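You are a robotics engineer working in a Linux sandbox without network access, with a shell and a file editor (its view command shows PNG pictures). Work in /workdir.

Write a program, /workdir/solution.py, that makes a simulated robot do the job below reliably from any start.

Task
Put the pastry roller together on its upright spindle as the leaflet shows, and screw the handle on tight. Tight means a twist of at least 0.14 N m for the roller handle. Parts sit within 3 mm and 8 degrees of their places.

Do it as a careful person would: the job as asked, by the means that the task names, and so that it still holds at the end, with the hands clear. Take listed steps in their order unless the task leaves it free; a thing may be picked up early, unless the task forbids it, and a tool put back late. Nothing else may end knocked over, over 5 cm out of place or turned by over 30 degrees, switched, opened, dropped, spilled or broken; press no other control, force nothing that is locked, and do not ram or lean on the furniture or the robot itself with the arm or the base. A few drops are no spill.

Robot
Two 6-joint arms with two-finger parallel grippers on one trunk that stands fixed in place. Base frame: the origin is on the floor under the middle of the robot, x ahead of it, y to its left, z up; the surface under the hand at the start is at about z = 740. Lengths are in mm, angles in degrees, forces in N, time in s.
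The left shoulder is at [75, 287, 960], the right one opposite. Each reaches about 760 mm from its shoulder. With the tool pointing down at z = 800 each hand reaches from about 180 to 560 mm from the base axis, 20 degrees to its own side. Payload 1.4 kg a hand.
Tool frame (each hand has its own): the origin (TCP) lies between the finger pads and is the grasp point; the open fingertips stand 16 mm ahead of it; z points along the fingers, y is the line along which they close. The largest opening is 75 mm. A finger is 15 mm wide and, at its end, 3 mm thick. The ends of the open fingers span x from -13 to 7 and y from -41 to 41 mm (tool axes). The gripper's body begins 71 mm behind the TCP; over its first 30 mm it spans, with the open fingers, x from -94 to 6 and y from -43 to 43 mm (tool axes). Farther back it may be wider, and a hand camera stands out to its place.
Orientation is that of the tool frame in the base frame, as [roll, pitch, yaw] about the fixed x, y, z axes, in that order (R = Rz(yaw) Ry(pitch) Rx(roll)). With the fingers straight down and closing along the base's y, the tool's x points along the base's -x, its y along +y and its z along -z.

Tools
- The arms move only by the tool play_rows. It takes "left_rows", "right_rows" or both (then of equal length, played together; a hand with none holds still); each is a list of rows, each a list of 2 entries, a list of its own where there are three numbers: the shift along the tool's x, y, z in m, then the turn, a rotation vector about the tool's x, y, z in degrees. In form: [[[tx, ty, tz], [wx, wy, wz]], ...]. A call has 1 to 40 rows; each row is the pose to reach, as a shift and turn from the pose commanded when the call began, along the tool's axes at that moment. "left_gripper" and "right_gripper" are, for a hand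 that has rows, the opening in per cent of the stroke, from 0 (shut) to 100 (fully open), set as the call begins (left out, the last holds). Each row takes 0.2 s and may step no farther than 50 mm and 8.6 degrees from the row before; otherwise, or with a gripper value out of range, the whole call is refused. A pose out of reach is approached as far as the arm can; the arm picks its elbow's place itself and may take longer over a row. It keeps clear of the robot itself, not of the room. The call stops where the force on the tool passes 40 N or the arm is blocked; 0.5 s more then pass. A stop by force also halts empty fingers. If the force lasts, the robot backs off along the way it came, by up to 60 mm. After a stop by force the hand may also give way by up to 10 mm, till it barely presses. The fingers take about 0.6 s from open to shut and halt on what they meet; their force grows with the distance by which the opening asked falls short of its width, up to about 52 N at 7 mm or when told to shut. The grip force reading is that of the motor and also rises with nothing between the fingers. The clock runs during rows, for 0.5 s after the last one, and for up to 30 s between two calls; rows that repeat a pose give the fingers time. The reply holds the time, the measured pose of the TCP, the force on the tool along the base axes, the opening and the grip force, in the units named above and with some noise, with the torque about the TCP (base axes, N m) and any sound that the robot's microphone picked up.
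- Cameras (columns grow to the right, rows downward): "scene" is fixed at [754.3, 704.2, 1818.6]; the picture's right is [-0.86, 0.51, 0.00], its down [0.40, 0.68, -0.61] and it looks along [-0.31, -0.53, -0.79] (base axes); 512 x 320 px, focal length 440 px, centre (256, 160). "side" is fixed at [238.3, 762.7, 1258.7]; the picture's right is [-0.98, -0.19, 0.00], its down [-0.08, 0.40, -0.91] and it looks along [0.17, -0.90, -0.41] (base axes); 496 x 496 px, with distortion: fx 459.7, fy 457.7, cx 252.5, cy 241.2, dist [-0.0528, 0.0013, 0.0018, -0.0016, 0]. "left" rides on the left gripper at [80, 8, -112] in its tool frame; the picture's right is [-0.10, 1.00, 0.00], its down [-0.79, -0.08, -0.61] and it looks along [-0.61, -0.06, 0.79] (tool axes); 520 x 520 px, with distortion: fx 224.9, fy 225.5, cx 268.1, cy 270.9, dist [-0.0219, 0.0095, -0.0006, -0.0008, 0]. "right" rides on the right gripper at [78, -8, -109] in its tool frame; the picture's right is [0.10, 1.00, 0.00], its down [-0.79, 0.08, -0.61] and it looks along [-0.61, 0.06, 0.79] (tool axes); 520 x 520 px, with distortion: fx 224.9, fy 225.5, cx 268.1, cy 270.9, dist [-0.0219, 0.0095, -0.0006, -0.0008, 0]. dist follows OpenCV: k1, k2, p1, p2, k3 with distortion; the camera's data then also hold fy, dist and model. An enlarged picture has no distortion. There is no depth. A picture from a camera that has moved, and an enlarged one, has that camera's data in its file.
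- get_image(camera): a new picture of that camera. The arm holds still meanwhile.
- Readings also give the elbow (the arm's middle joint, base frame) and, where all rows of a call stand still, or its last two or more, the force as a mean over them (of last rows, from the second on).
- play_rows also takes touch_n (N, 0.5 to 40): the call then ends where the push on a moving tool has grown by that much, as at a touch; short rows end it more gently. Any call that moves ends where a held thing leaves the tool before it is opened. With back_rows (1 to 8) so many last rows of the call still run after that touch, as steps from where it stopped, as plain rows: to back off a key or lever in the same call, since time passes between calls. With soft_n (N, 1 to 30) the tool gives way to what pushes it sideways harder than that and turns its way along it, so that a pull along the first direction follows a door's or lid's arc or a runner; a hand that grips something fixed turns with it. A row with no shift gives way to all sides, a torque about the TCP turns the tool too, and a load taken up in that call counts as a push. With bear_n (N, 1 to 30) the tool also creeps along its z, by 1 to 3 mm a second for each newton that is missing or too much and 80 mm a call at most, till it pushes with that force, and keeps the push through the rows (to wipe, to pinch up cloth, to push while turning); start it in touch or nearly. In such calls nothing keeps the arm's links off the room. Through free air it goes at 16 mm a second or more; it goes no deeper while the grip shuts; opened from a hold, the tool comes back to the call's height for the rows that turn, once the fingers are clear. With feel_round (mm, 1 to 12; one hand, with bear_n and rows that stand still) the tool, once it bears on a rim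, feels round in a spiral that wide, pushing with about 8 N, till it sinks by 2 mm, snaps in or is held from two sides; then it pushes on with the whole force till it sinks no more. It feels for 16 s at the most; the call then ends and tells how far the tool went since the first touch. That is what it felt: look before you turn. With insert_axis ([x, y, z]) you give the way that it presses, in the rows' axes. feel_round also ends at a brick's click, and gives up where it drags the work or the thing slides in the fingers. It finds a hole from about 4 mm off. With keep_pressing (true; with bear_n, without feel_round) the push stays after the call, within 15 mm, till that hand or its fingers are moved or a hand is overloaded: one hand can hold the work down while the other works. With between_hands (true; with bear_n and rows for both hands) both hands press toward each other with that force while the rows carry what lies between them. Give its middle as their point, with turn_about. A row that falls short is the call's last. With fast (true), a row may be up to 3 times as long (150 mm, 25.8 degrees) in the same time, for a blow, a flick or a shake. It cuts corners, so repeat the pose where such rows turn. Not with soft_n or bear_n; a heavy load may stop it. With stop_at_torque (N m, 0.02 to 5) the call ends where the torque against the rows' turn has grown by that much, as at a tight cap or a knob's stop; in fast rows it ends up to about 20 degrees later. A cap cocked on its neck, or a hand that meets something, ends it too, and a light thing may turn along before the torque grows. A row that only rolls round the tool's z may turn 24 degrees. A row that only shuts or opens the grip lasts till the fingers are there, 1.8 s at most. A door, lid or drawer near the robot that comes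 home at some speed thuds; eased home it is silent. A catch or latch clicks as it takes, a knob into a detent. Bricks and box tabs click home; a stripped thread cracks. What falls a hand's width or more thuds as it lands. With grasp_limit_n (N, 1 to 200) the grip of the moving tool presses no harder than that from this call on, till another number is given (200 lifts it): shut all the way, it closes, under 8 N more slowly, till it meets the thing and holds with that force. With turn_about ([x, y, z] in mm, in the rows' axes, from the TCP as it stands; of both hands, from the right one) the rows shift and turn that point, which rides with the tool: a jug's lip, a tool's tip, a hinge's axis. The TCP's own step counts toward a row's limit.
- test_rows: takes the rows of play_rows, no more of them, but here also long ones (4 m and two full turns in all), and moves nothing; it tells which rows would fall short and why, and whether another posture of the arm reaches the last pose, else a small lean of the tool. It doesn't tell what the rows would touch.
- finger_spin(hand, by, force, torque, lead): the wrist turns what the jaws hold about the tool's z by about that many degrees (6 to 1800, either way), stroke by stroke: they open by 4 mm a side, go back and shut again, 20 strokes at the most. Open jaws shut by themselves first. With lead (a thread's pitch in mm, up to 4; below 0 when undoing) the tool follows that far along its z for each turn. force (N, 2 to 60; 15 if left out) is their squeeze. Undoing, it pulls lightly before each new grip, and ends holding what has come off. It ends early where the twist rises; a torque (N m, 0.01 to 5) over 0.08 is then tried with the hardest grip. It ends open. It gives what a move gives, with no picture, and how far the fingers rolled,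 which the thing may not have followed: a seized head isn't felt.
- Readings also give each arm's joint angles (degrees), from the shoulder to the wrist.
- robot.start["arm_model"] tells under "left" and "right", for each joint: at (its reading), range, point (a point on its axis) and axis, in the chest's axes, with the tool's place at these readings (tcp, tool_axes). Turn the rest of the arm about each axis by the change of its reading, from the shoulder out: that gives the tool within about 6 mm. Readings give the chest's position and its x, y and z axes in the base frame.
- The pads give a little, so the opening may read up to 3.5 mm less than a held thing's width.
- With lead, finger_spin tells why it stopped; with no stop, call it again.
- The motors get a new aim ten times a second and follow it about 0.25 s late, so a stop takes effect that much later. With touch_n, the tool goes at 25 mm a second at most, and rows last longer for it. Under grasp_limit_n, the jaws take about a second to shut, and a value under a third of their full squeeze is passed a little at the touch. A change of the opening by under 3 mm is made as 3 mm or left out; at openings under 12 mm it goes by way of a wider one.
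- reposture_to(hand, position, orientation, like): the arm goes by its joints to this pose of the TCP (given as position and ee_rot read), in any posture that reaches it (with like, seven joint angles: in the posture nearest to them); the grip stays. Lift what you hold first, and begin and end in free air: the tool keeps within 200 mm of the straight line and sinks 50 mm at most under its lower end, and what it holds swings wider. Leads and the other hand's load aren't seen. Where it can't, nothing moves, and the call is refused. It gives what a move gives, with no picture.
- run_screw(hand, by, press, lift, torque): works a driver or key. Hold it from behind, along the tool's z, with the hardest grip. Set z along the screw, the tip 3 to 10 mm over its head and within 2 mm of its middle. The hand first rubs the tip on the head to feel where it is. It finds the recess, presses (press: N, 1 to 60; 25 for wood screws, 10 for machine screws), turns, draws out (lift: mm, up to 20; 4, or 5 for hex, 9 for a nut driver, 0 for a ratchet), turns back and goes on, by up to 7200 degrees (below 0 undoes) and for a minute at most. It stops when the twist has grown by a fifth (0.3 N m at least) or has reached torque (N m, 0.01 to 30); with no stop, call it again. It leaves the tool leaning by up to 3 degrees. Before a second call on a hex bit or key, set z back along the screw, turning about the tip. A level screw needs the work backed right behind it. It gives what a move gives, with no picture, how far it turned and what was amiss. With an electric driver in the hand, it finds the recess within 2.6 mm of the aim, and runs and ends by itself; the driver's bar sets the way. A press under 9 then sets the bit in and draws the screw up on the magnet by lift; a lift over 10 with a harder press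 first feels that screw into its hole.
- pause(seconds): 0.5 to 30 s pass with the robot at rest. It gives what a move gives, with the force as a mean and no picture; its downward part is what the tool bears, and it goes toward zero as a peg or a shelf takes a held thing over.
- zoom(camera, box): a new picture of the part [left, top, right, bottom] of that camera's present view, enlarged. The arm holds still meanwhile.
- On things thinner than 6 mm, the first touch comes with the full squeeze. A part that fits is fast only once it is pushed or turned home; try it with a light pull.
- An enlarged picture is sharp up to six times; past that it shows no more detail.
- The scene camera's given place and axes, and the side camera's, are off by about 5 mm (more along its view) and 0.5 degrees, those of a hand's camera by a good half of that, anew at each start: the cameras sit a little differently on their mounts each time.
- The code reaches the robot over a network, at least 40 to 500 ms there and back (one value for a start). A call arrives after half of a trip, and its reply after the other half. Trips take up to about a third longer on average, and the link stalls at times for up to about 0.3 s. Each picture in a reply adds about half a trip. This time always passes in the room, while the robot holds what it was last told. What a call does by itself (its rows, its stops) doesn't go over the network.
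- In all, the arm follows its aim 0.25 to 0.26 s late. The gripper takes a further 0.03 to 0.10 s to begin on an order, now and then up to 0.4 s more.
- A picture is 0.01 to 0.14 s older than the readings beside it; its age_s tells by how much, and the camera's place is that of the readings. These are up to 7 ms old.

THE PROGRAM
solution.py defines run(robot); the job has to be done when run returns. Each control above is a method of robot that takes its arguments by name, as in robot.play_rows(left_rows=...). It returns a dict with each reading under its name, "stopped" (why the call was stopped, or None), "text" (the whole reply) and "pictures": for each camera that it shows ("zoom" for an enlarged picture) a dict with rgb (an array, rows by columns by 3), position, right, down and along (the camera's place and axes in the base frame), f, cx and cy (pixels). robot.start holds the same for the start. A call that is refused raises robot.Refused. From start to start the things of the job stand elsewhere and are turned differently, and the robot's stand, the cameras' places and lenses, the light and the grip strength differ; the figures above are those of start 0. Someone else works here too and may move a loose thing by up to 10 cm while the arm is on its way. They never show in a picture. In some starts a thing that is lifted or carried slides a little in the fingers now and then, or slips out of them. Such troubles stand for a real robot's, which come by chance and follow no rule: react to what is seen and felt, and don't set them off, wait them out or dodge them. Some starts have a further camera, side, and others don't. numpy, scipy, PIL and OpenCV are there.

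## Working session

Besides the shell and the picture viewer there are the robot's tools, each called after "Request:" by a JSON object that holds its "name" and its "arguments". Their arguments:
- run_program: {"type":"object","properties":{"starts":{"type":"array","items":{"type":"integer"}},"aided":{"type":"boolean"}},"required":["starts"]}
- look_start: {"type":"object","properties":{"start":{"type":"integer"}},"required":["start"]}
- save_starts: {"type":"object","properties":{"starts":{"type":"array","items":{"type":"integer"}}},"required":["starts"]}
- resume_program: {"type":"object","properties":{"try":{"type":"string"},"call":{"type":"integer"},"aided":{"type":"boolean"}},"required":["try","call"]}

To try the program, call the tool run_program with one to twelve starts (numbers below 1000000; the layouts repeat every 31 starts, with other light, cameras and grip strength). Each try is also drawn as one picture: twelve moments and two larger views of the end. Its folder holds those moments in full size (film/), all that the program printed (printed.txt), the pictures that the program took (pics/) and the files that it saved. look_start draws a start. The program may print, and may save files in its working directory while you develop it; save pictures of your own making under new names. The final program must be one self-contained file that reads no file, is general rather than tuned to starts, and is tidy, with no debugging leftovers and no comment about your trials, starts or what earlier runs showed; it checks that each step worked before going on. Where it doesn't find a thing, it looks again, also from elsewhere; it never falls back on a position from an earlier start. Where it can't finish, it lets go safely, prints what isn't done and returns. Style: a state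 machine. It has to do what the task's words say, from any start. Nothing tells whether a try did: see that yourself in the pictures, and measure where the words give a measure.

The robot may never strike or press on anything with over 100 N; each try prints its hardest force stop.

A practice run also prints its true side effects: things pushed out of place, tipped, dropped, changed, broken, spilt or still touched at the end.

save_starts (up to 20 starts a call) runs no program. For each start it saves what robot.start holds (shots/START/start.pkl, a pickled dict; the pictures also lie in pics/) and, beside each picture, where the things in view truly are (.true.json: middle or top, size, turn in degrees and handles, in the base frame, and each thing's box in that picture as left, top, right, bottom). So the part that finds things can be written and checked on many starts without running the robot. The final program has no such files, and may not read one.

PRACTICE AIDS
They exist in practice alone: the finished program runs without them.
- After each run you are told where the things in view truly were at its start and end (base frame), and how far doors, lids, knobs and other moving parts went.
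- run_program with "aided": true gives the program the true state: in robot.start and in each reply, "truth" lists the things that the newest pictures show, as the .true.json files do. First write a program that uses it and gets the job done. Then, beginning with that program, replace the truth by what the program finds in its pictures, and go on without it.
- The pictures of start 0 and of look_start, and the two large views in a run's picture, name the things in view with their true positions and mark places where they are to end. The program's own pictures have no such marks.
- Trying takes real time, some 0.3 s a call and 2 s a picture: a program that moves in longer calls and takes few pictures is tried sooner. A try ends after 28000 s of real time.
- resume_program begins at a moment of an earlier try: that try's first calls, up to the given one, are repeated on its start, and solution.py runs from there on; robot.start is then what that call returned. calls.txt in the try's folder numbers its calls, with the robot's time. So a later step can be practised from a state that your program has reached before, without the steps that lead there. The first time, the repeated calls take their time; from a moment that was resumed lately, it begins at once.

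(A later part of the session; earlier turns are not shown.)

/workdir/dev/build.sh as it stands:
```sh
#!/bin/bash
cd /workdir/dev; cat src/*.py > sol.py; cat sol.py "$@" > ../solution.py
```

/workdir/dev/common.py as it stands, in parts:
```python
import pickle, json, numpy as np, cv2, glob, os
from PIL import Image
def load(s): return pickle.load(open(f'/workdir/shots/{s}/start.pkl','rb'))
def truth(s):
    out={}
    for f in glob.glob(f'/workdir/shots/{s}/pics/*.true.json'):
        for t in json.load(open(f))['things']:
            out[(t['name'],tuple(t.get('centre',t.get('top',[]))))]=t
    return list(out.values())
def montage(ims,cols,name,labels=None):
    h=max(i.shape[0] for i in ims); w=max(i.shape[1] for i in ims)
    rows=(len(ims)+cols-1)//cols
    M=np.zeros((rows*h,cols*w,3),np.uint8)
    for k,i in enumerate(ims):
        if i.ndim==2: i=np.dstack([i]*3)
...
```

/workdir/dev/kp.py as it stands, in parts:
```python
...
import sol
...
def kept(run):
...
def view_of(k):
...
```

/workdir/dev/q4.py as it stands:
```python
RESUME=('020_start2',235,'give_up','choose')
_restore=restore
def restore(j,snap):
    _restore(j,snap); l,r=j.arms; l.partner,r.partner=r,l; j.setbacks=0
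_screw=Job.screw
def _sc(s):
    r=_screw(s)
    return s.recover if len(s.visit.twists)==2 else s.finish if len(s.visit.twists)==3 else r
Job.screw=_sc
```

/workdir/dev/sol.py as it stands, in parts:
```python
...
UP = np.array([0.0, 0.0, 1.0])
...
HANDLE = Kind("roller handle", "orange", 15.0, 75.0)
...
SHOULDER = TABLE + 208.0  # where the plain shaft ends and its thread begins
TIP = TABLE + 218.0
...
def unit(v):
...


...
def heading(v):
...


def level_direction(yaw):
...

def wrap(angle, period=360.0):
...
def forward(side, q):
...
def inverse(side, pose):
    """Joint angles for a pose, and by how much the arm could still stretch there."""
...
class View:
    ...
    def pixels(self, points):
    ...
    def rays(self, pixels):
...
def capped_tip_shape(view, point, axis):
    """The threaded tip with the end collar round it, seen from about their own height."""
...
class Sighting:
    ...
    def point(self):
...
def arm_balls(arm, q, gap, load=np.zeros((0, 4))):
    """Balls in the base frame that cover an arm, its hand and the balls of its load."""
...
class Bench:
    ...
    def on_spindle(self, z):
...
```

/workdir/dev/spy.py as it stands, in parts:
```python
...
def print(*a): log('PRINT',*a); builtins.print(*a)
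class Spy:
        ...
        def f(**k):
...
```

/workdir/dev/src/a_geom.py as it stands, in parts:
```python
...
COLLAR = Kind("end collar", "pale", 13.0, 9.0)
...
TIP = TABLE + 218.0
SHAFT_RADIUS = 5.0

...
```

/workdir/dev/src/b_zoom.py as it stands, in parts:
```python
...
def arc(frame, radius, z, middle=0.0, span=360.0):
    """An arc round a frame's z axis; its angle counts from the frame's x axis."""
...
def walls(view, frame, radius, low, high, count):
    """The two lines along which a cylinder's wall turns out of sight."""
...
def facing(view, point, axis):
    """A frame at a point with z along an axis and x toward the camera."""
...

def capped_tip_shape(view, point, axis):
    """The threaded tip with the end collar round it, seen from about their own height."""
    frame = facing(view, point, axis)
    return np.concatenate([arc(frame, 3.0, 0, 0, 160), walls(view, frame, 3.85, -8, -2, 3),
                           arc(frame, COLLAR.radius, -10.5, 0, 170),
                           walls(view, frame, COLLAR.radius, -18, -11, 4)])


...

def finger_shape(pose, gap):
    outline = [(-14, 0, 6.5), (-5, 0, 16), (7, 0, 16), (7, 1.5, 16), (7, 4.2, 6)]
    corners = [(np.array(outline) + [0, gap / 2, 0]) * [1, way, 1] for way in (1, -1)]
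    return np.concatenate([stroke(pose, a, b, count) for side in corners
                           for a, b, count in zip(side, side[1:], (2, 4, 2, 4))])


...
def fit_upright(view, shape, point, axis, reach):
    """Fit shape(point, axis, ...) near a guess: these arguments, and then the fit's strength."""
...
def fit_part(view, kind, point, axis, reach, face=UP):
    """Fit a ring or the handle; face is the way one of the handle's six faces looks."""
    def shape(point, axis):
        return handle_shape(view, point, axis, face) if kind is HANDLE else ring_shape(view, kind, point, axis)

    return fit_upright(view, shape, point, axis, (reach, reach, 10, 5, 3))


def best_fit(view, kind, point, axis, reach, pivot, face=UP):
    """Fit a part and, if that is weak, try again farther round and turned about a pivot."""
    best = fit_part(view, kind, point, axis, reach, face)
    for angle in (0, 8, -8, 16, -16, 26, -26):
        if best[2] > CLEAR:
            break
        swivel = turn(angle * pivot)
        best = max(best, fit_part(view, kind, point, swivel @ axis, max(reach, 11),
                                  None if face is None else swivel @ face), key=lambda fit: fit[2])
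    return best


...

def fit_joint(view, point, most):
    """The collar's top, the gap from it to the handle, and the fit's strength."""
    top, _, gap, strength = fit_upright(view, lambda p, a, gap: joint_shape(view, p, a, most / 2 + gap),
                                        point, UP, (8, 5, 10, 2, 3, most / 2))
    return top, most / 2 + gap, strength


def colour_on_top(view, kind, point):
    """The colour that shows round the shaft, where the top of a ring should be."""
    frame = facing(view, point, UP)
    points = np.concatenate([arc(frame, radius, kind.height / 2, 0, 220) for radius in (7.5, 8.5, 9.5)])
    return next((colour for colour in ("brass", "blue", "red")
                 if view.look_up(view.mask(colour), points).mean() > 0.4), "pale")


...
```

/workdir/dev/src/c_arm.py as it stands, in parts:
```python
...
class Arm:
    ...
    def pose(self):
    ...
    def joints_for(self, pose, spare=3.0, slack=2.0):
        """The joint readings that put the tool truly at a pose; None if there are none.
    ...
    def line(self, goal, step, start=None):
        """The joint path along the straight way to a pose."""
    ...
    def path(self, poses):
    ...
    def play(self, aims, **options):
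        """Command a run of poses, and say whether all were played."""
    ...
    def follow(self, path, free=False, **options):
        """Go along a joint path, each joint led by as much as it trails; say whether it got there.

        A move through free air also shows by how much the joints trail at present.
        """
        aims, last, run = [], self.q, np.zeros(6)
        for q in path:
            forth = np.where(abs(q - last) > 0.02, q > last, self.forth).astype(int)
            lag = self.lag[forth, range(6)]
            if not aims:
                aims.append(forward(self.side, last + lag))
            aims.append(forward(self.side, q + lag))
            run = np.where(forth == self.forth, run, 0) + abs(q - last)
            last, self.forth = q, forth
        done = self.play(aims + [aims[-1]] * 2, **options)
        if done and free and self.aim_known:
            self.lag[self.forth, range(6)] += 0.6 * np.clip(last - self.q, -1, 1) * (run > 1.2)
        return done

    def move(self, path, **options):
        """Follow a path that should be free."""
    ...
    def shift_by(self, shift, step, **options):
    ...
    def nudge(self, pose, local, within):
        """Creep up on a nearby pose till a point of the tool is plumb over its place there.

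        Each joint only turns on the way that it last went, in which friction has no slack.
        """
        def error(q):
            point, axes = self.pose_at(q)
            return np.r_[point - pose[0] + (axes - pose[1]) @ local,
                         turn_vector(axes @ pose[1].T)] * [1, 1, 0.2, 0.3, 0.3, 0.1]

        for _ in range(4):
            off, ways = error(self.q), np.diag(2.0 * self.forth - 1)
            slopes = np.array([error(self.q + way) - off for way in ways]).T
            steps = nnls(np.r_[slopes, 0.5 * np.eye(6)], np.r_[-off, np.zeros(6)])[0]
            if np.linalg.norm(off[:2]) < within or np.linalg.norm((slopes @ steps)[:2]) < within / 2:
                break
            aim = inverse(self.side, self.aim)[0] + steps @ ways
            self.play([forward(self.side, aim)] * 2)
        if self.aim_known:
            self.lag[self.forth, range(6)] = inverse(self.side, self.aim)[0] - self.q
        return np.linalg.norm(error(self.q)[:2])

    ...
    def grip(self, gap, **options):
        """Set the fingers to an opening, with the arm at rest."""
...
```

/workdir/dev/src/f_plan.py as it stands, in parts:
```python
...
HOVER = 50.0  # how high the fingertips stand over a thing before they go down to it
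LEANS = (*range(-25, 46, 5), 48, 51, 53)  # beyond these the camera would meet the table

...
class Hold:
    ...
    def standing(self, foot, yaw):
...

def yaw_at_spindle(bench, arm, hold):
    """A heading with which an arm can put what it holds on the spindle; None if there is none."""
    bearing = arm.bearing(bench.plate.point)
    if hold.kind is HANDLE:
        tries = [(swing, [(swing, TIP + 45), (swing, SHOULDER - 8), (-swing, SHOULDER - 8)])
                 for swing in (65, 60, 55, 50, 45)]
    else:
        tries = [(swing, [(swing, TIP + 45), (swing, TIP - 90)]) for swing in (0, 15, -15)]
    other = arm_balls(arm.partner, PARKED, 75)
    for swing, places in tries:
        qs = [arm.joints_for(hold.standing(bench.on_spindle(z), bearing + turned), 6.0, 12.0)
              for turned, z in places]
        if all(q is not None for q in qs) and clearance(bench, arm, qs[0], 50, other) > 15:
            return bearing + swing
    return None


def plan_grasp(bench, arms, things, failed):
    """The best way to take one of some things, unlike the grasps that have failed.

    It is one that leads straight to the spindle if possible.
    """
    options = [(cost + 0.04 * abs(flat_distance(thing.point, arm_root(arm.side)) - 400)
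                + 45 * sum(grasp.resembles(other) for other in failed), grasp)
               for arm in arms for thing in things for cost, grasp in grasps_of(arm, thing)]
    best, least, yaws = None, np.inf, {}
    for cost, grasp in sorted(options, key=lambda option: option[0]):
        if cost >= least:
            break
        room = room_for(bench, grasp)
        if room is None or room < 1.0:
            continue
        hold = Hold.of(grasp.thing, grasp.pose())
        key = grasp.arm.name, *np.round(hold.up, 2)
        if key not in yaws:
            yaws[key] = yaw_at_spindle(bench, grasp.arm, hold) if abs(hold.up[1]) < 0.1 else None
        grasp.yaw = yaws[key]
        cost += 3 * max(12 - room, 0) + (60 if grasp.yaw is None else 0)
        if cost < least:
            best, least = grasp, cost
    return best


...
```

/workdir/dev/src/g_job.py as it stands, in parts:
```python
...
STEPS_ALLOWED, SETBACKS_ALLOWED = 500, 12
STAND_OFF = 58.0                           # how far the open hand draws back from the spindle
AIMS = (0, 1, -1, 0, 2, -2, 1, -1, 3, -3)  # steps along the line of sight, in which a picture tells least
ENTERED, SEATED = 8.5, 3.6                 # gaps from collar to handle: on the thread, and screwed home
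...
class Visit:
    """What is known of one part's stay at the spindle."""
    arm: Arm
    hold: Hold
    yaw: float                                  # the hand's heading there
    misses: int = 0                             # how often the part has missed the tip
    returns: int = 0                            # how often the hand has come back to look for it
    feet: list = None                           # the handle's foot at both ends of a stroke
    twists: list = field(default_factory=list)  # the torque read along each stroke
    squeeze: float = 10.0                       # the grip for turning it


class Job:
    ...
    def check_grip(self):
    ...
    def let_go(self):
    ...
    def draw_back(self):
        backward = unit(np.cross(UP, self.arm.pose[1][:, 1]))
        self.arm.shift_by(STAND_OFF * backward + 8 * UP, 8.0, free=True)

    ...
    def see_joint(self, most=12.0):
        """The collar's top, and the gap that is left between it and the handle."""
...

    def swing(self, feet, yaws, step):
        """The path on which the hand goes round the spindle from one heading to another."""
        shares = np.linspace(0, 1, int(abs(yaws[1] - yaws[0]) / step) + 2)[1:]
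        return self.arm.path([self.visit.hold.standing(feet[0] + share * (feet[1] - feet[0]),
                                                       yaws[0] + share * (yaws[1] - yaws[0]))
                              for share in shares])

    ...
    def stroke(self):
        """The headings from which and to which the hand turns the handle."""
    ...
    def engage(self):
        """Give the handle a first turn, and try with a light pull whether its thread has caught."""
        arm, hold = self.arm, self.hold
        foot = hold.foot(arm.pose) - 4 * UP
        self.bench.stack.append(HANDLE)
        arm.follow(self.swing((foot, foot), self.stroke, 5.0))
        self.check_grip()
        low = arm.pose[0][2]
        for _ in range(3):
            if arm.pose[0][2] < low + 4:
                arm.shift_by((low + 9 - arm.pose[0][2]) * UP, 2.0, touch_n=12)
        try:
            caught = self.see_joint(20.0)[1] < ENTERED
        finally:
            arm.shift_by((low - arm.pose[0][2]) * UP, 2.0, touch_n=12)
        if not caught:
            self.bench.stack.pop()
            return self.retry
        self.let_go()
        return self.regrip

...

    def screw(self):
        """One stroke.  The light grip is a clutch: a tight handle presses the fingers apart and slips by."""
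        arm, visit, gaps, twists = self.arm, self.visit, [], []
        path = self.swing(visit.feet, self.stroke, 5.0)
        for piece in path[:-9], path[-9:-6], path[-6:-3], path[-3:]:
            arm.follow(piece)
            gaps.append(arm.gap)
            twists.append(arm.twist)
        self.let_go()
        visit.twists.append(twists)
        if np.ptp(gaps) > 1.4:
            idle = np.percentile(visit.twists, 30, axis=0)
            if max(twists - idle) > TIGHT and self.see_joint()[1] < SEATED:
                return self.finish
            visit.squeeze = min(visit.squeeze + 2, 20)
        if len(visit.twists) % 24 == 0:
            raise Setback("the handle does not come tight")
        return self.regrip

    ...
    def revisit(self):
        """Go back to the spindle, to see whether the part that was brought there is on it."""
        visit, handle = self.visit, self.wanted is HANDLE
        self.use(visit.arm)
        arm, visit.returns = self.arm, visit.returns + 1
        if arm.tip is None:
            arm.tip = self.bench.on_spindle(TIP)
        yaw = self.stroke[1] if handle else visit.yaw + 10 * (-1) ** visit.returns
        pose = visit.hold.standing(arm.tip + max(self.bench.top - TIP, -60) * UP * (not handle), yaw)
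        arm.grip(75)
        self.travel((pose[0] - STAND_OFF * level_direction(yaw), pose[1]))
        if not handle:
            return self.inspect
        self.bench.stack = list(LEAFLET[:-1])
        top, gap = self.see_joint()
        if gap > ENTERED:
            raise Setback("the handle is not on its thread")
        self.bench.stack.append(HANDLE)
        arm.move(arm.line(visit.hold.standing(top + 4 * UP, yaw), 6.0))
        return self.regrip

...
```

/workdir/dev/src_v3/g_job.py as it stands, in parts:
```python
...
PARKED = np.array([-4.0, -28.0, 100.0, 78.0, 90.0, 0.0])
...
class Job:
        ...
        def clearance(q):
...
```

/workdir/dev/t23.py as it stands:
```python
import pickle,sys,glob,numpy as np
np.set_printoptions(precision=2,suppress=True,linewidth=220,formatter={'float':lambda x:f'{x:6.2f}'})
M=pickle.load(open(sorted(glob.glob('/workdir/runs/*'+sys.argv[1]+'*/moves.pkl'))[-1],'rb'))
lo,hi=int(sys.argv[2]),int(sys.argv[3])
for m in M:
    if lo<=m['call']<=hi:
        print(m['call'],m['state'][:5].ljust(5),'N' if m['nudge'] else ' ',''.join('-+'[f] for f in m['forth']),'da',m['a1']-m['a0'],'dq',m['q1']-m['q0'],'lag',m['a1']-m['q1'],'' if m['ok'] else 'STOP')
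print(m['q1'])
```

```bash
cd /workdir/dev && python - <<'E'
def sub(f,a,b,n=1):
    s=open(f).read(); assert s.count(a)>=1,(f,a); open(f,'w').write(s.replace(a,b,n))
def cut(f,a,b,new):
    s=open(f).read(); i=s.index(a); j=s.index(b,i); open(f,'w').write(s[:i]+new+s[j:])
C='src/c_arm.py'
cut(C,"        aims, last, run = [], self.q, np.zeros(6)","        done = self.play",'''        aims, last, run = [], self.q, np.zeros(6)
        lag = inverse(self.side, self.aim)[0] - self.q  # a joint that stays put keeps its aim
        for q in path:
            turning = abs(q - last) > 0.02
            forth = np.where(turning, q > last, self.forth).astype(int)
            lag = np.where(turning | ~self.aim_known, self.lag[forth, range(6)], lag)
            if not aims:
                aims.append(forward(self.side, last + lag))
            aims.append(forward(self.side, q + lag))
            run = np.where(forth == self.forth, run, 0) + abs(q - last)
            last, self.forth = q, forth
''')
sub(C,"turning | ~self.aim_known","turning | (not self.aim_known)")
sub(C,"done = self.play(aims + [aims[-1]] * 2, **options)","done = self.play(aims + [aims[-1]] * min(len(path), 2), **options)")
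sub(C,"+= 0.6 * np.clip(last - self.q, -1, 1) * (run > 1.2)","+= 0.8 * np.clip(last - self.q, -1, 1) * (run > 1.2)")
cut(C,"            aim = inverse(self.side, self.aim)[0] + steps @ ways","        return np.linalg.norm(error",'''            self.follow([self.q + steps @ ways])
''')
P='src/f_plan.py'
cut(P,"def yaw_at_spindle","def plan_grasp",'''def can_stand(bench, arm, hold, yaw, heights, spare=6.0, back=0.0):
    """Whether an arm can hold a part on the spindle, with its foot at each of some heights."""
    feet = [bench.on_spindle(z) - back * level_direction(yaw) for z in heights]
    qs = [arm.joints_for(hold.standing(foot, yaw), spare, 12.0) for foot in feet]
    return (all(q is not None for q in qs)
            and clearance(bench, arm, qs[0], 50, arm_balls(arm.partner, PARKED, 75)) > 12)


def half_stroke(bench, arm, hold):
    """How far to each side of its bearing an arm can swing round with the handle."""
    bearing = arm.bearing(bench.plate.point)
    return next((swing for swing in (60, 55, 50, 45, 40) if all(
        can_stand(bench, arm, hold, bearing + way * swing, [SHOULDER], 10.0) for way in (1, -1))), None)


def yaw_at_spindle(bench, arm, hold):
    """A heading with which an arm can put what it holds on the spindle; None if there is none."""
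    bearing = arm.bearing(bench.plate.point)
    if hold.kind is HANDLE:
        fits = (can_stand(bench, arm, hold, bearing, [TIP + 45, SHOULDER]) and half_stroke(bench, arm, hold)
                and can_stand(bench, arm, hold, bearing, [SHOULDER + 10], back=STAND_OFF))
        return bearing if fits else None
    return next((bearing + swing for swing in (0, 15, -15)
                 if can_stand(bench, arm, hold, bearing + swing, [TIP + 45, TIP - 90])), None)


''')
sub(P,"LEANS = (","STAND_OFF = 58.0  # how far the open hand draws back from the spindle\nLEANS = (")
G='src/g_job.py'
sub(G,"STAND_OFF = 58.0                           # how far the open hand draws back from the spindle\n","")
sub(G,"    feet: list = None                           # the handle's foot at both ends of a stroke\n",
"    stroke: float = 0.0                         # how far to each side the hand swings with the handle\n    tops: dict = field(default_factory=dict)    # the collar's top, as seen from angles along that swing\n")
cut(G,"    def swing(self, feet","    def screw",'''    def swing(self, end, step, height=4.0):
        """The path on which the hand goes round the spindle, to an angle from the visit's heading."""
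        arm, visit = self.arm, self.visit
        start = wrap(heading(np.cross(arm.pose[1][:, 1], UP)) - visit.yaw)
        angles = np.linspace(start, end, int(abs(end - start) / step) + 2)[1:]
        known, tops = zip(*sorted(visit.tops.items()))
        feet = np.array([np.interp(angles, known, way) for way in np.array(tops).T]).T + height * UP
        return arm.path([visit.hold.standing(foot, visit.yaw + angle) for foot, angle in zip(feet, angles)])

    def engage(self):
        """Turn the handle back and then on, and try with a light pull whether its thread has caught."""
        arm, visit = self.arm, self.visit
        visit.stroke = half_stroke(self.bench, arm, self.hold) or 35
        visit.tops = {0: arm.tip + (SHOULDER - TIP) * UP}
        self.bench.stack.append(HANDLE)
        for end in visit.stroke, -visit.stroke:
            arm.follow(self.swing(end, 5.0, 1.0))
            self.check_grip()
        low = arm.pose[0][2]
        for _ in range(3):
            if arm.pose[0][2] < low + 4:
                arm.shift_by((low + 9 - arm.pose[0][2]) * UP, 2.0, touch_n=12)
        try:
            caught = self.see_joint(20.0)[1] < ENTERED
        finally:
            arm.shift_by((low - arm.pose[0][2]) * UP, 2.0, touch_n=12)
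        if not caught:
            self.bench.stack.pop()
            return self.retry
        self.let_go()
        return self.regrip

    def regrip(self):
        """Swing back round the handle with open fingers and take it again, lightly."""
        arm, visit, hold = self.arm, self.visit, self.visit.hold
        hold.point, hold.axis = np.array([hold.point[0], 0, 2.5]), unit(hold.axis * [1, 0, 1])
        for end in -visit.stroke, visit.stroke:
            if end not in visit.tops:
                arm.move(self.swing(end, 7.5))
                visit.tops[end] = self.see_joint()[0]
        arm.move(self.swing(visit.stroke, 7.5))
        self.hold = hold
        arm.grip(0, grasp_limit_n=visit.squeeze)
        self.check_grip()
        return self.screw

''')
sub(G,"path = self.swing(visit.feet, self.stroke, 5.0)","path = self.swing(-visit.stroke, 5.0)")
sub(G,'''        backward = unit(np.cross(UP, self.arm.pose[1][:, 1]))
''','''        if not self.missing:
            self.arm.move(self.swing(0, 7.5))
        backward = unit(np.cross(UP, self.arm.pose[1][:, 1]))
''')
sub(G,"yaw = self.stroke[1] if handle else visit.yaw + 10 * (-1) ** visit.returns","yaw = visit.yaw + 10 * (-1) ** visit.returns * (not handle)")
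sub(G,'''        self.bench.stack.append(HANDLE)
        arm.move(arm.line(visit.hold.standing(top + 4 * UP, yaw), 6.0))''','''        self.bench.stack.append(HANDLE)
        visit.stroke, visit.tops = visit.stroke or 35, {0: top}
        arm.move(arm.line(visit.hold.standing(top + 4 * UP, yaw), 6.0))''')
E
./build.sh spy.py q4.py; (python t14.py 0 1 2 3 4 5 6 7 8 9 10 11 12 13 14 15 > o1.txt & python t14.py 16 17 18 19 20 21 22 23 24 25 26 27 28 29 30 > o2.txt; wait); cut -d' ' -f1-16 o1.txt o2.txt
```

```text
0 l30 r25 r25 r25 r25 r35 l30 r25 r25 r25 r-15 rows 524 4s route
1 r25 r25 l35 r25 r25 r25 r30 l35 l35 r25 l5(8) rows 539 3s route
2 r25 r25 r25 r25 l30 r15(5) r25 l30 r25 r25 r-10 rows 489 4s route
3 r30 r30 r30 r30 l40 r30 l40 r30 r30 r30 r-5 rows 534 3s route
4 l40 l40 l40 r45 l40 l45(2) l40 r45 l40 l40 r-10 rows 533 6s route
5 l35 l45 l35 r35 r35 r40 l35 r48 r35 l35 r-5 rows 516 5s route
6 r25 r25 r25 r25 r25 l40 r30 r30 r25 l40 r35* r-10 rows 584 4s
7 l25 r35 l25 l25 l25 r35 l30 r35 l25 r35 r-10 rows 559 3s route
8 r30 r30 r30 r30 r30 r35 r30(5) r30 r30 r30 r-10 rows 484 5s route
9 l35 l35 r40 r40 r40 l51 l40 l35 l35 r40 r-5 rows 538 5s route
10 r25 r25 r25 r25 l35 l35 l35 r25 r25 r25 r5 rows 470 4s route
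11 r25 r25 r25 r25 l30 l30 l30 l30 r35 r25 r0* r-10 rows 511 4s
12 l25 r30 l25 l25 l25 r30 l25 l25 l45 l25 l-10 rows 546 3s route
13 r25 r25 r25 r25 r25 r25 r25 l40 r25 r25 r-10 rows 485 3s route
14 r30 r30 r30 r30 r30 r35 r30 r30 r30 l53 r5 rows 484 3s route
15 l25 r25 r25 r25 r25 l25 r25 r25 r25 r25 r-10 rows 478 3s route
16 r25 r25 r25 r25 r25 r25 r25 r25 r25 r25 r0* r-5 rows 513 4s
17 l25 r15 r20 r25 r25 l40 l25 l51 r25 r25 r-10 rows 496 4s route
18 l35 r45 l35 l35 r45 r45 l45 r45 l35 l35 l-10* l-10 rows 645 6s
19 r25 r25 r25 r25 r25 r25 l45(5) r25 l35 r25 l-10 rows 520 4s route
20 l40 l45 l40 r48 l40 r48 l40 l45 l40 l40 l45* l-10 rows 544 12s
21 r35 r35 r35 r35 r35 r35 r35 l53 r35 r35(7) r25* r-10 rows 541 7s
22 l25 r35 l25 l25 l25 l25 l20 r35 l20 r35 r-5 rows 544 3s route
23 r25 r25 l25 r25 l25 r25 l25 l25 l25 l25 r-10 rows 494 3s route
24 l25 r35 l25 r35 l25 l20(8) r35 r35 l25 l25 r5 rows 602 4s route
25 l25 r25 l25 r25 l25 r20 r40 l25 l25 l35 l-5(8) rows 542 4s route
26 l25 r25 l25 r25 l25 r25 l25 l25 r45 l25 r-10 rows 543 3s route
27 l35 l35 l35 r35 l35 r35 l35 l35 r35 l35 r-10 rows 560 5s route
28 r35 r35 r35 r35 r40 r35(7) r48 r35 r35 r35 r5 rows 463 6s route
29 l45 r25 l25 r25 l25 l25 r25 r25 r53 l-5* l25 r-10 rows 595 5s
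30 r25 r25 r25 r25 r25 r25 l40 r25 r30 r25 r-5 rows 487 3s route
```

Request:
{"name": "resume_program", "arguments": {"try": "020_start2", "call": 235, "aided": true}}

```text
start 2: the program ran to its end; ended at 785 s after 72 calls; force stops 0; side effects: none; picture: runs/025_start2/film.png
truly, at the start (base frame, mm): crimping wheel middle [310.0, 3.0, 746.0], turned 60.0 degrees; long spacer middle [480.0, 148.0, 749.0], turned -96.0 degrees; spiked wheel middle [467.0, 37.0, 746.0], turned 58.0 degrees; short spacer middle [381.0, -317.0, 745.0], turned 141.0 degrees; spiked wheel middle [374.0, 147.0, 746.0], turned 130.0 degrees; short spacer middle [487.0, -67.0, 745.0], turned 166.0 degrees; spiked wheel middle [281.0, -100.0, 746.0], turned 71.0 degrees; long spacer middle [343.0, -385.0, 749.0], turned 57.0 degrees; crimping wheel middle [467.0, -205.0, 746.0], turned 28.0 degrees; end collar middle [587.0, -162.0, 744.0], turned -116.0 degrees; roller handle middle [291.0, -288.0, 754.0], turned -124.0 degrees; short card divider middle [348.0, 367.0, 766.0], turned 2.0 degrees; roller spindle middle [407.0, -70.0, 853.0], turned -88.0 degrees; short card divider middle [349.0, 331.0, 766.0], turned 2.0 degrees; mooncake tin lid middle [461.0, 583.0, 851.0], turned to 112.0 degrees (shut 0.0, open 112.0); short card divider middle [351.0, 295.0, 766.0], turned 2.0 degrees
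truly, at the end (base frame, mm): crimping wheel middle [406.0, -70.0, 829.0], turned 41.0 degrees; long spacer middle [406.0, -70.0, 917.0], turned -131.0 degrees; spiked wheel middle [407.0, -70.0, 902.0], turned 39.0 degrees; short spacer middle [406.0, -70.0, 870.0], turned 174.0 degrees; spiked wheel middle [406.0, -70.0, 881.0], turned 108.0 degrees; short spacer middle [407.0, -70.0, 891.0], turned 156.0 degrees; spiked wheel middle [407.0, -70.0, 859.0], turned 59.0 degrees; long spacer middle [406.0, -70.0, 844.0], turned 102.0 degrees; crimping wheel middle [407.0, -70.0, 932.0], turned 45.0 degrees; end collar middle [406.0, -70.0, 943.0], turned -103.0 degrees; roller handle middle [407.0, -70.0, 991.0], turned 124.0 degrees; short card divider middle [349.0, 331.0, 766.0], turned 2.0 degrees; short card divider middle [351.0, 295.0, 766.0], turned 2.0 degrees; short card divider middle [348.0, 367.0, 766.0], turned 2.0 degrees; long card divider middle [352.0, 259.0, 766.0], turned 2.0 degrees; divider stand middle [350.0, 313.0, 750.0], turned -88.0 degrees
truly, parts that move: mooncake tin lid turns from 0 (shut) to 112 (open) degrees: 112 at the start, 112 to 112 on the way, 112 at the end
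The roller is assembled and its handle is tight.
```

```bash
cd /workdir/dev && cat ../runs/025*/log.txt | cut -c1-190 | tail -n +9; python t23.py 025 244 262
```

```text
    fit_part #2 moved [-0.6 -0.2  0.4] axis [-56.9   6.7  -0.2] s 0.65
   hold [5.4 0.  6.6] gap 29.0
align call 244 t 632
    settle 4 [-2.3  1.6 -3.5]
    fit_part #3 moved [-0.3 -0.   0.3] axis [ -0.8  -0.4 -57.3] s 0.73
    fit_tip #3 moved [ 5.9  0.1 -2.5] axis [ 0.1 -0.8 57.3] s 0.74
    ERR roller right [-2.3 -1.1  0.6] miss [-7.9  1.8 19.1] tilt [0.8 0.5]
    settle 1 [ 2.1  0.3 -1.7]
    fit_part #4 moved [0.6 0.1 0. ] axis [ -1.    0.1 -57.3] s 0.73
    fit_tip #4 moved [-2.   0.7 -0.1] axis [-0.1  1.9 57.3] s 0.73
    ERR roller right [ 0.9 -1.3  0.9] miss [ 3.8 -1.2  9.5] tilt [ 1. -0.]
    nudge 4 1.3
enter call 255 t 655
    fit_part #5 moved [-0.2  0.2 -0.1] axis [ -1.5   0.5 -57.3] s 0.72
    fit_tip #5 moved [ 1.8 -0.3  0.9] axis [ 0.1  0.8 57.3] s 0.76
    ERR roller right [-1.5 -1.1  1.2] miss [-3.6  1.1  3.7] tilt [ 1.5 -0.4]
    nudge 3 0.2
    joint #6 [-0.  -0.3 -1.1] gap 7.4 s 0.74 F [-1.4, -1.0, 5.0] [([408.0, -69.0, 992.0], -146.0, 0), ([407.0, -70.0, 853.0], -87.0, 0)]
engage call 262 t 664
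    joint #7 [ 6.3 -7.6 -4.8] gap 2.2 s 0.6 F [1.8, -3.5, -7.0] [([408.0, -70.0, 995.0], 102.0, 1), ([407.0, -70.0, 856.0], -89.0, 1)]
regrip call 269 t 686
    joint #8 [-2.  -5.4  1.9] gap 7.0 s 0.71 F [-1.1, 1.4, 2.4] [([406.0, -70.0, 992.0], 102.0, 0), ([406.0, -70.0, 853.0], -89.0, 0)]
    joint #9 [-4.7  0.6  2.3] gap 7.0 s 0.78 F [-5.3, 2.6, -0.6] [([406.0, -70.0, 992.0], 103.0, 0), ([406.0, -70.0, 853.0], -88.0, 0)]
screw call 275 t 698
    gaps [28.6, 26.2, 25.9, 25.9] Tz [0.08, 0.07, 0.12, 0.07] grip 8.7 F [-0.7, -5.9, 0.0]
regrip call 280 t 711
screw call 282 t 719
    gaps [25.9, 25.9, 25.9, 25.9] Tz [0.13, 0.1, 0.13, 0.09] grip 10.5 F [-0.5, -5.6, -0.6]
recover call 287 t 731
revisit call 289 t 737
    joint #10 [-2.2 -0.9 -1.3] gap 5.8 s 0.72 F [1.2, -0.2, 1.9] [([407.0, -70.0, 991.0], -117.0, 0), ([407.0, -70.0, 853.0], -90.0, 0)]
regrip call 293 t 744
    joint #11 [-3.4 -3.6  2.3] gap 6.2 s 0.71 F [0.1, -5.2, -0.8] [([407.0, -70.0, 991.0], -117.0, 0), ([407.0, -70.0, 853.0], -90.0, 0)]
    joint #12 [-4.5  0.3  2.2] gap 6.3 s 0.79 F [-5.1, 1.7, -0.9] [([407.0, -70.0, 991.0], -117.0, 0), ([407.0, -70.0, 853.0], -90.0, 0)]
screw call 299 t 760
    gaps [25.9, 25.9, 25.9, 25.9] Tz [0.1, 0.14, 0.12, 0.08] grip 9.8 F [-1.1, -6.2, 0.2]
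finish call 304 t 772
PRINT The roller is assembled and its handle is tight.
END 670 s real 13 pics
244 take    ---+-+ da [ -0.06 -16.63  -5.52  19.81  -0.97   1.12] dq [  0.01 -15.90  -3.81  18.57  -0.06   0.42] lag [ -0.05  -0.62  -1.73   1.36  -0.98   0.58] 
248 align   -++--+ da [ 49.16 -12.62  -7.75 -54.42   9.97 -108.20] dq [ 49.65 -13.56  -8.48 -52.10  11.10 -109.06] lag [ -0.45   0.81   0.83  -2.43  -1.18   0.93] 
250 align   -++--+ da [ -0.40   2.85   0.68  -3.97  -0.29   0.44] dq [ -0.63   3.48   0.33  -4.30  -0.39   0.46] lag [ -0.22   0.17   1.18  -2.10  -1.09   0.91] 
252 align N -++--+ da [  0.00   0.00   0.65  -0.00  -0.35   0.09] dq [ -0.07  -0.10   0.63  -0.13  -0.56  -0.04] lag [ -0.15   0.28   1.20  -1.97  -0.87   1.04] 
253 align N -++--+ da [ -0.15  -0.00   0.12  -0.17  -0.34   0.00] dq [  0.06   0.05   0.37   0.08   0.03   0.30] lag [ -0.36   0.23   0.95  -2.23  -1.24   0.75] 
254 align N -++--+ da [ -0.02   0.00   0.00  -0.28   0.08   0.00] dq [  0.01   0.01  -0.01  -0.00   0.01   0.03] lag [ -0.40   0.21   0.96  -2.50  -1.17   0.72] 
255 align N -++--+ da [ -0.00   0.00  -0.00   0.01   0.01  -0.00] dq [ -0.03  -0.01   0.01   0.00  -0.13  -0.01] lag [ -0.36   0.22   0.95  -2.48  -1.03   0.73] 
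256 enter   ---+-+ da [  0.00  -2.02  -3.10   4.31   0.00  -0.00] dq [ -0.09  -0.67  -0.55   1.61  -0.09  -0.02] lag [ -0.28  -1.14  -1.60   0.21  -0.94   0.75] 
258 enter N ---+-+ da [ -0.12   0.00  -0.98   0.00   0.00   0.00] dq [ -0.02   0.00  -0.81   0.21  -0.02   0.02] lag [ -0.38  -1.14  -1.77   0.00  -0.92   0.73] 
259 enter N ---+-+ da [ -0.01   0.00  -0.12   0.00   0.00  -0.00] dq [ -0.17  -0.01   0.01  -0.00  -0.27   0.01] lag [ -0.22  -1.13  -1.89   0.00  -0.65   0.73] 
260 enter N ---+-+ da [ -0.12  -0.00  -0.00   0.00   0.00  -0.00] dq [ -0.12   0.01  -0.17   0.05  -0.03   0.02] lag [ -0.22  -1.15  -1.73  -0.05  -0.63   0.71] 
261 enter   -++--+ da [  0.00   3.78   5.45  -7.00   0.00  -0.00] dq [  0.08   1.57   2.63  -4.50   0.09  -0.05] lag [ -0.30   1.07   1.09  -2.55  -0.71   0.76] 
[ -4.28 -26.93  99.54  78.69  90.46  -0.07]
```

```bash
cd /workdir/dev && cat > t25.py <<'E'
from kp import *
import sys
def draw(v,shapes,sz=600,pad=25):
    im=(255*(v.rgb/255.)**0.6).astype('u1'); P=v.pixels(np.concatenate(shapes)).reshape(-1,2)
    lo,hi=P.min(0),P.max(0); c=(lo+hi)/2; h=(hi-lo).max()/2+pad; s=sz/(2*h)
    M=np.array([[s,0,sz/2-s*c[0]],[0,s,sz/2-s*c[1]]]); im=cv2.warpAffine(im,M,(sz,sz),flags=cv2.INTER_CUBIC)
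    for p in P: cv2.circle(im,tuple(np.round((M@[*p,1])*16).astype(int)),12,(0,255,0),-1,cv2.LINE_AA,4)
    return im
if __name__=='__main__':
  K=kept('025_start2'); ims=[];lab=[]
  for i in (3,4,5):
    k=K[i]; v=view_of(k); r=[f for f in k['fits'] if f[0]=='fit_tip'][-1][2]
    print(i,v.rgb.shape,v.focal,np.linalg.norm(r[0]-v.origin),(r[0]-v.origin)[2]); ims.append(draw(v,[capped_tip_shape(v,r[0],r[1])])); lab.append(i)
  for i in (6,7,8):
    k=K[i]; v=view_of(k); ims.append(cv2.resize((255*(v.rgb/255.)**0.6).astype('u1'),(600,600))); lab.append(i)
  montage(ims,3,'m1.png',lab)
E
python t25.py
```

```text
3 (520, 520, 3) [409.8 409.8] 134.26858304807044 -7.939991463548381
4 (520, 520, 3) [499.2 499.2] 122.95283969647039 2.7952226272158214
5 (520, 520, 3) [554.4 554.4] 130.95271310562055 5.7358060906037736
```

View /workdir/dev/m1.png

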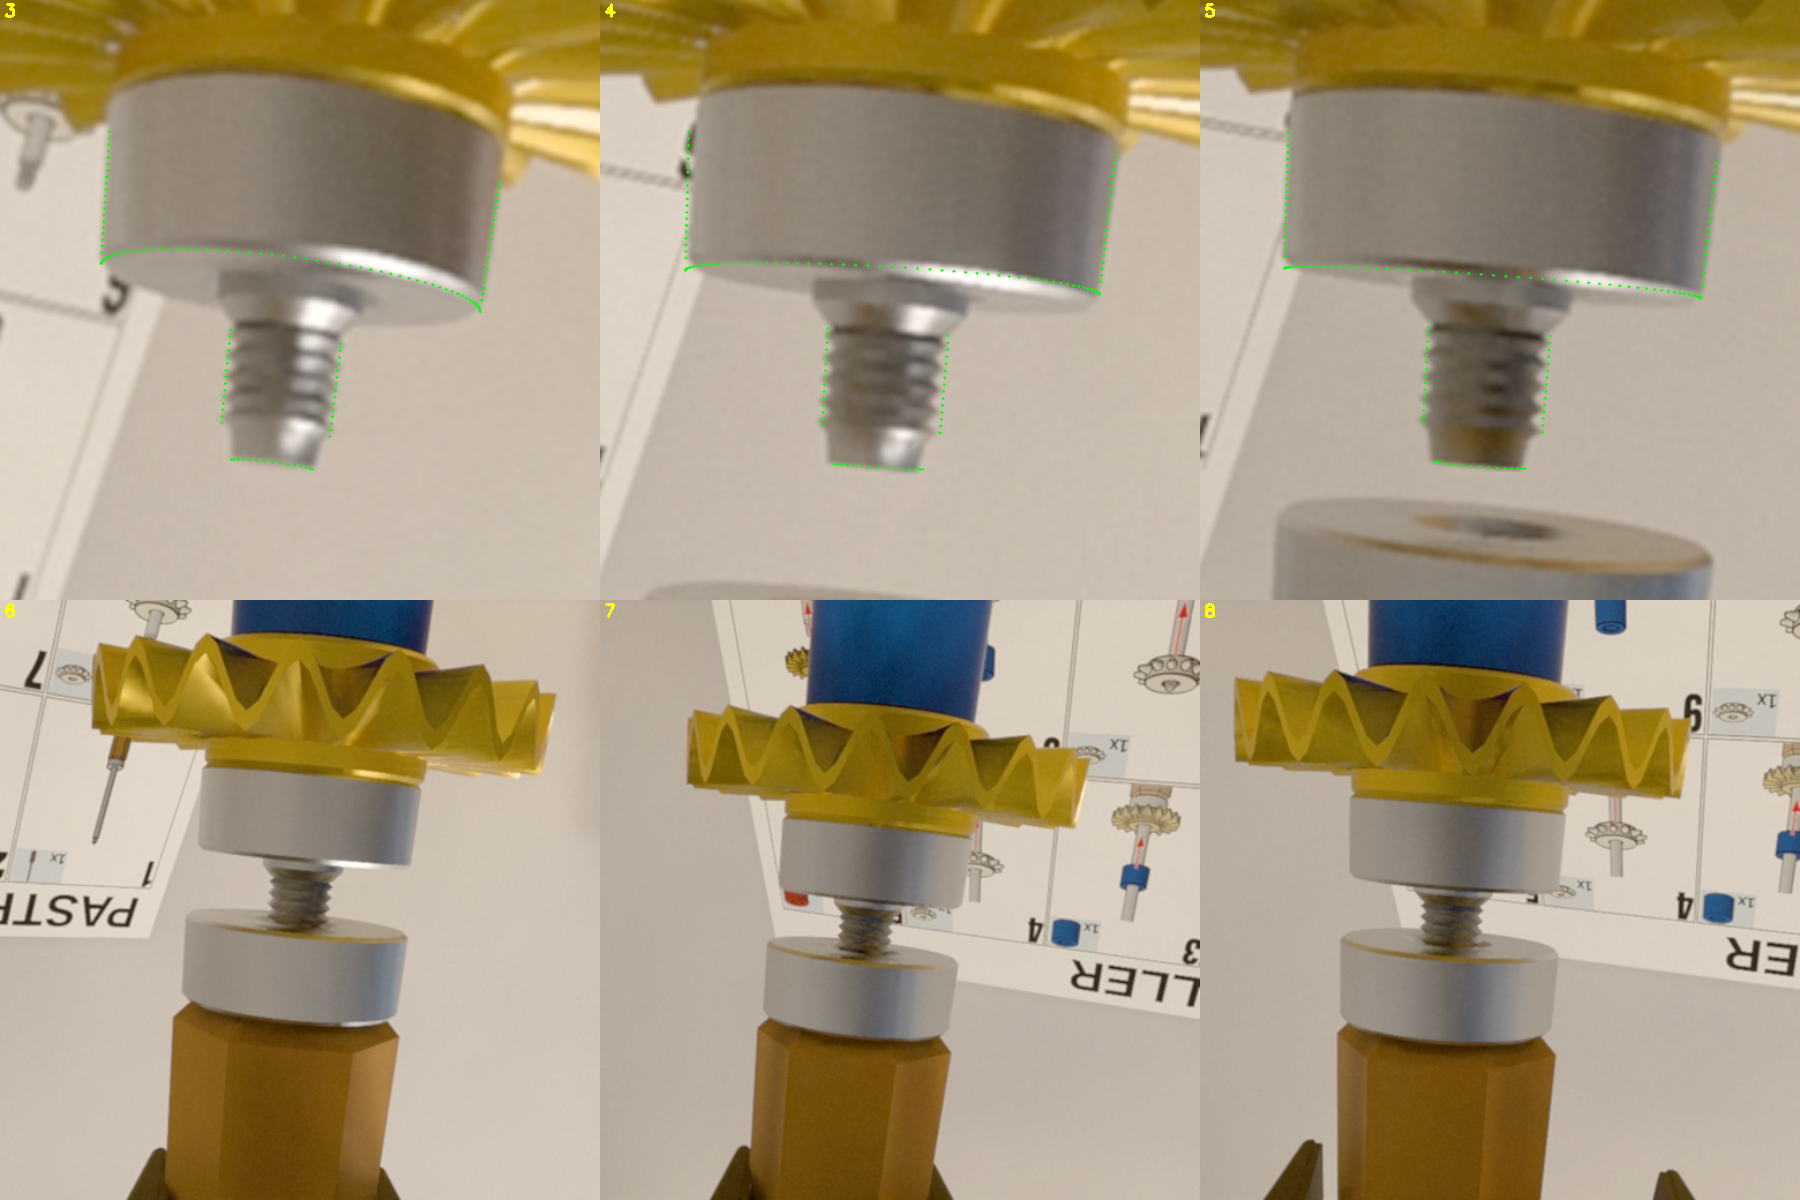

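```bash
cd /workdir/dev && python - <<'E'
def sub(f,a,b,n=1):
    s=open(f).read(); assert s.count(a)>=1,(f,a); open(f,'w').write(s.replace(a,b,n))
def cut(f,a,b,new):
    s=open(f).read(); i=s.index(a); j=s.index(b,i); open(f,'w').write(s[:i]+new+s[j:])
Z='src/b_zoom.py'
cut(Z,"def capped_tip_shape","def finger_shape",'''def collar_shape(view, top, axis):
    """The end collar, seen from about its own height."""
    frame = facing(view, top, axis)
    return np.concatenate([arc(frame, COLLAR.radius, z, 0, 170) for z in (-0.5, -8.6)]
                          + [walls(view, frame, COLLAR.radius, -8, -1, 8)])


def capped_tip_shape(view, point, axis):
    """The threaded tip with the end collar round it."""
    frame = facing(view, point, axis)
    return np.concatenate([arc(frame, 3.0, 0, 0, 160), walls(view, frame, 3.7, -7.5, -2.5, 3),
                           collar_shape(view, point + (SHOULDER - TIP) * axis, axis)])


def ferrule_shape(view, foot, axis):
    """The handle's steel end; the axis points from its foot into the handle."""
    frame = facing(view, foot, axis)
    return np.concatenate([arc(frame, FERRULE_RADIUS, z, 0, 170) for z in (0.45, 9.8)]
                          + [walls(view, frame, FERRULE_RADIUS, 1, 9, 8)])


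def handle_shape(view, point, axis, face):
    """A handle's steel end and its long edges; face is the way one of its six faces looks."""
    frame = facing(view, point + HANDLE.height / 2 * axis, -axis)
    parts = [ferrule_shape(view, frame[0], -axis)]
    for corner in heading(face @ frame[1]) + np.arange(30, 360, 60):
        if abs(wrap(corner)) < 110:
            x, y, _ = HANDLE.radius * level_direction(corner)
            parts.append(stroke(frame, (x, y, 13), (x, y, 66 if x > 7 else 36), 8))
    return np.concatenate(parts)


''')
cut(Z,"def fit_joint","def colour_on_top",'''def fit_joint(view, foot, reach, most):
    """The handle's foot, the gap (up to most) from it down to the collar, and the fit's strength."""
    def shape(foot, axis, gap):
        top = foot - (most / 2 + gap) * axis
        return np.concatenate([ferrule_shape(view, foot, axis), collar_shape(view, top, axis)])

    foot, _, gap, strength = fit_upright(view, shape, foot, UP, (reach, reach, reach + 2, 2, 3, most / 2))
    return foot, most / 2 + gap, strength


''')
sub(Z,"swivel @ axis, max(reach, 11),\n                                  None if face is None else swivel @ face), key","swivel @ axis, max(reach, 11), swivel @ face),\n                   key")
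sub(Z,'    """Fit a ring or the handle; face is the way one of the handle\'s six faces looks."""\n','')
sub('src/a_geom.py',"SHAFT_RADIUS = 5.0","SHAFT_RADIUS, FERRULE_RADIUS = 5.0, 13.85")
E
./build.sh; cat > t26.py <<'E'
from t25 import *
import time
R=[]
for run in sys.argv[1:]:
  K=kept(run)
  for i,k in enumerate(K):
    if k['tag'] not in('regrip','engage','screw','revisit','enter') or 'fits' in k or k['focal'][0]<300: continue
    T=[t for t in k['truth'] if t['name']=='roller handle']
    if not T or T[0]['centre'][2]>992.5 and k['tag']!='engage': continue
    v=view_of(k); c=v.rays([[260,260]])[0]; sp=np.array(T[0]['centre'],float); g=v.origin+c*((sp-v.origin)@c); 
    t0=time.time(); foot,gap,s=fit_joint(v,g,9,12); dt=time.time()-t0
    if k['tag']=='revisit': continue
    a=fit_upright(v,lambda p,a:ferrule_shape(v,p,a),foot,UP,(1.5,1.5,4,2,3)); b=fit_upright(v,lambda p,a:collar_shape(v,p,a),foot-gap*UP,UP,(1.5,1.5,4,2,3))
    F=facing(v,foot,UP)[1]*[-1,-1,1]; d=(a[0]-b[0])@F; R.append(d)
    print(run,i,k['tag'],round(k['focal'][0]),'gap',round(gap,1),'s',round(s,2),'d',d,round(a[2],2),round(b[2],2),'z',T[0]['centre'][2],round(dt,1))
print(np.median(R,0),np.std(R,0))
E
python t26.py 023_start2 024_start2 025_start2 | tail -32
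```

```text
023_start2 13 regrip 796 gap 6.4 s 0.74 d [-0.5  0.3  6.3] 0.76 0.78 z 991.0 1.4
023_start2 14 regrip 781 gap 6.0 s 0.7 d [-1.4 -0.1  5.8] 0.7 0.71 z 991.0 1.4
023_start2 15 regrip 800 gap 6.0 s 0.76 d [-0.3  0.3  6. ] 0.77 0.78 z 991.0 1.6
023_start2 16 regrip 762 gap 5.4 s 0.71 d [-0.5 -0.   5.4] 0.7 0.72 z 990.0 1.6
023_start2 17 regrip 802 gap 5.5 s 0.77 d [-0.8  0.3  5.5] 0.77 0.79 z 990.0 1.6
023_start2 18 regrip 765 gap 5.1 s 0.7 d [-0.4  0.   5. ] 0.7 0.72 z 990.0 1.4
023_start2 19 regrip 807 gap 5.1 s 0.76 d [-0.5  0.3  5. ] 0.77 0.78 z 990.0 1.6
023_start2 20 regrip 765 gap 4.8 s 0.71 d [-1.3 -0.1  4.3] 0.7 0.75 z 990.0 1.4
023_start2 21 regrip 800 gap 4.7 s 0.75 d [-0.4  0.3  4.6] 0.77 0.78 z 990.0 1.5
023_start2 22 regrip 761 gap 4.3 s 0.71 d [-1.  -0.1  4.1] 0.7 0.76 z 989.0 1.5
023_start2 23 regrip 827 gap 4.2 s 0.76 d [-0.4  0.4  4.2] 0.76 0.81 z 989.0 1.2
023_start2 24 regrip 767 gap 3.9 s 0.72 d [-0.8 -0.   3.8] 0.71 0.73 z 989.0 1.4
023_start2 25 regrip 785 gap 3.9 s 0.75 d [-0.6  0.3  3.9] 0.78 0.77 z 989.0 1.5
023_start2 26 regrip 778 gap 3.3 s 0.71 d [-1.1 -0.1  3.2] 0.71 0.77 z 988.0 1.5
023_start2 27 regrip 813 gap 3.5 s 0.77 d [-0.6  0.3  3.4] 0.78 0.81 z 988.0 1.2
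023_start2 28 regrip 785 gap 3.1 s 0.72 d [-1.6 -0.   2.6] 0.7 0.76 z 988.0 1.2
023_start2 29 regrip 817 gap 3.0 s 0.75 d [-0.7  0.3  2.9] 0.76 0.8 z 988.0 1.2
023_start2 30 regrip 783 gap 2.7 s 0.72 d [-1.1 -0.   2.2] 0.72 0.75 z 987.0 1.4
023_start2 31 regrip 819 gap 2.6 s 0.75 d [-0.8  0.3  2.5] 0.78 0.78 z 987.0 1.1
023_start2 32 regrip 778 gap 2.4 s 0.73 d [-1.2 -0.1  2. ] 0.72 0.77 z 987.0 1.2
023_start2 33 regrip 818 gap 2.4 s 0.76 d [-0.2  0.4  2.5] 0.79 0.8 z 987.0 1.2
023_start2 34 regrip 783 gap 2.4 s 0.73 d [-1.2 -0.1  1.9] 0.72 0.77 z 987.0 1.2
024_start2 17 enter 811 gap 7.4 s 0.78 d [-1.5  0.   7.1] 0.78 0.79 z 992.0 1.5
024_start2 18 engage 715 gap 6.7 s 0.67 d [-0.6 -0.6  6.4] 0.69 0.71 z 994.0 1.4
024_start2 19 regrip 796 gap 6.6 s 0.69 d [-1.4 -0.3  6.5] 0.69 0.73 z 992.0 1.6
025_start2 6 enter 826 gap 6.9 s 0.72 d [-0.7 -0.2  7.1] 0.74 0.76 z 992.0 1.4
025_start2 7 engage 712 gap 6.9 s 0.71 d [-0.1 -0.2  6.8] 0.72 0.71 z 995.0 1.6
025_start2 8 regrip 786 gap 7.0 s 0.7 d [-0.7 -0.3  7. ] 0.71 0.72 z 992.0 1.4
025_start2 9 regrip 767 gap 7.0 s 0.78 d [-1.5 -0.   6.8] 0.79 0.79 z 992.0 1.5
025_start2 11 regrip 827 gap 6.2 s 0.7 d [-0.8 -0.3  6.1] 0.69 0.75 z 991.0 1.2
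025_start2 12 regrip 815 gap 6.2 s 0.79 d [-1.4  0.   5.9] 0.79 0.81 z 991.0 1.1
[-0.8 -0.   5.8] [0.8 0.5 2.1]
```

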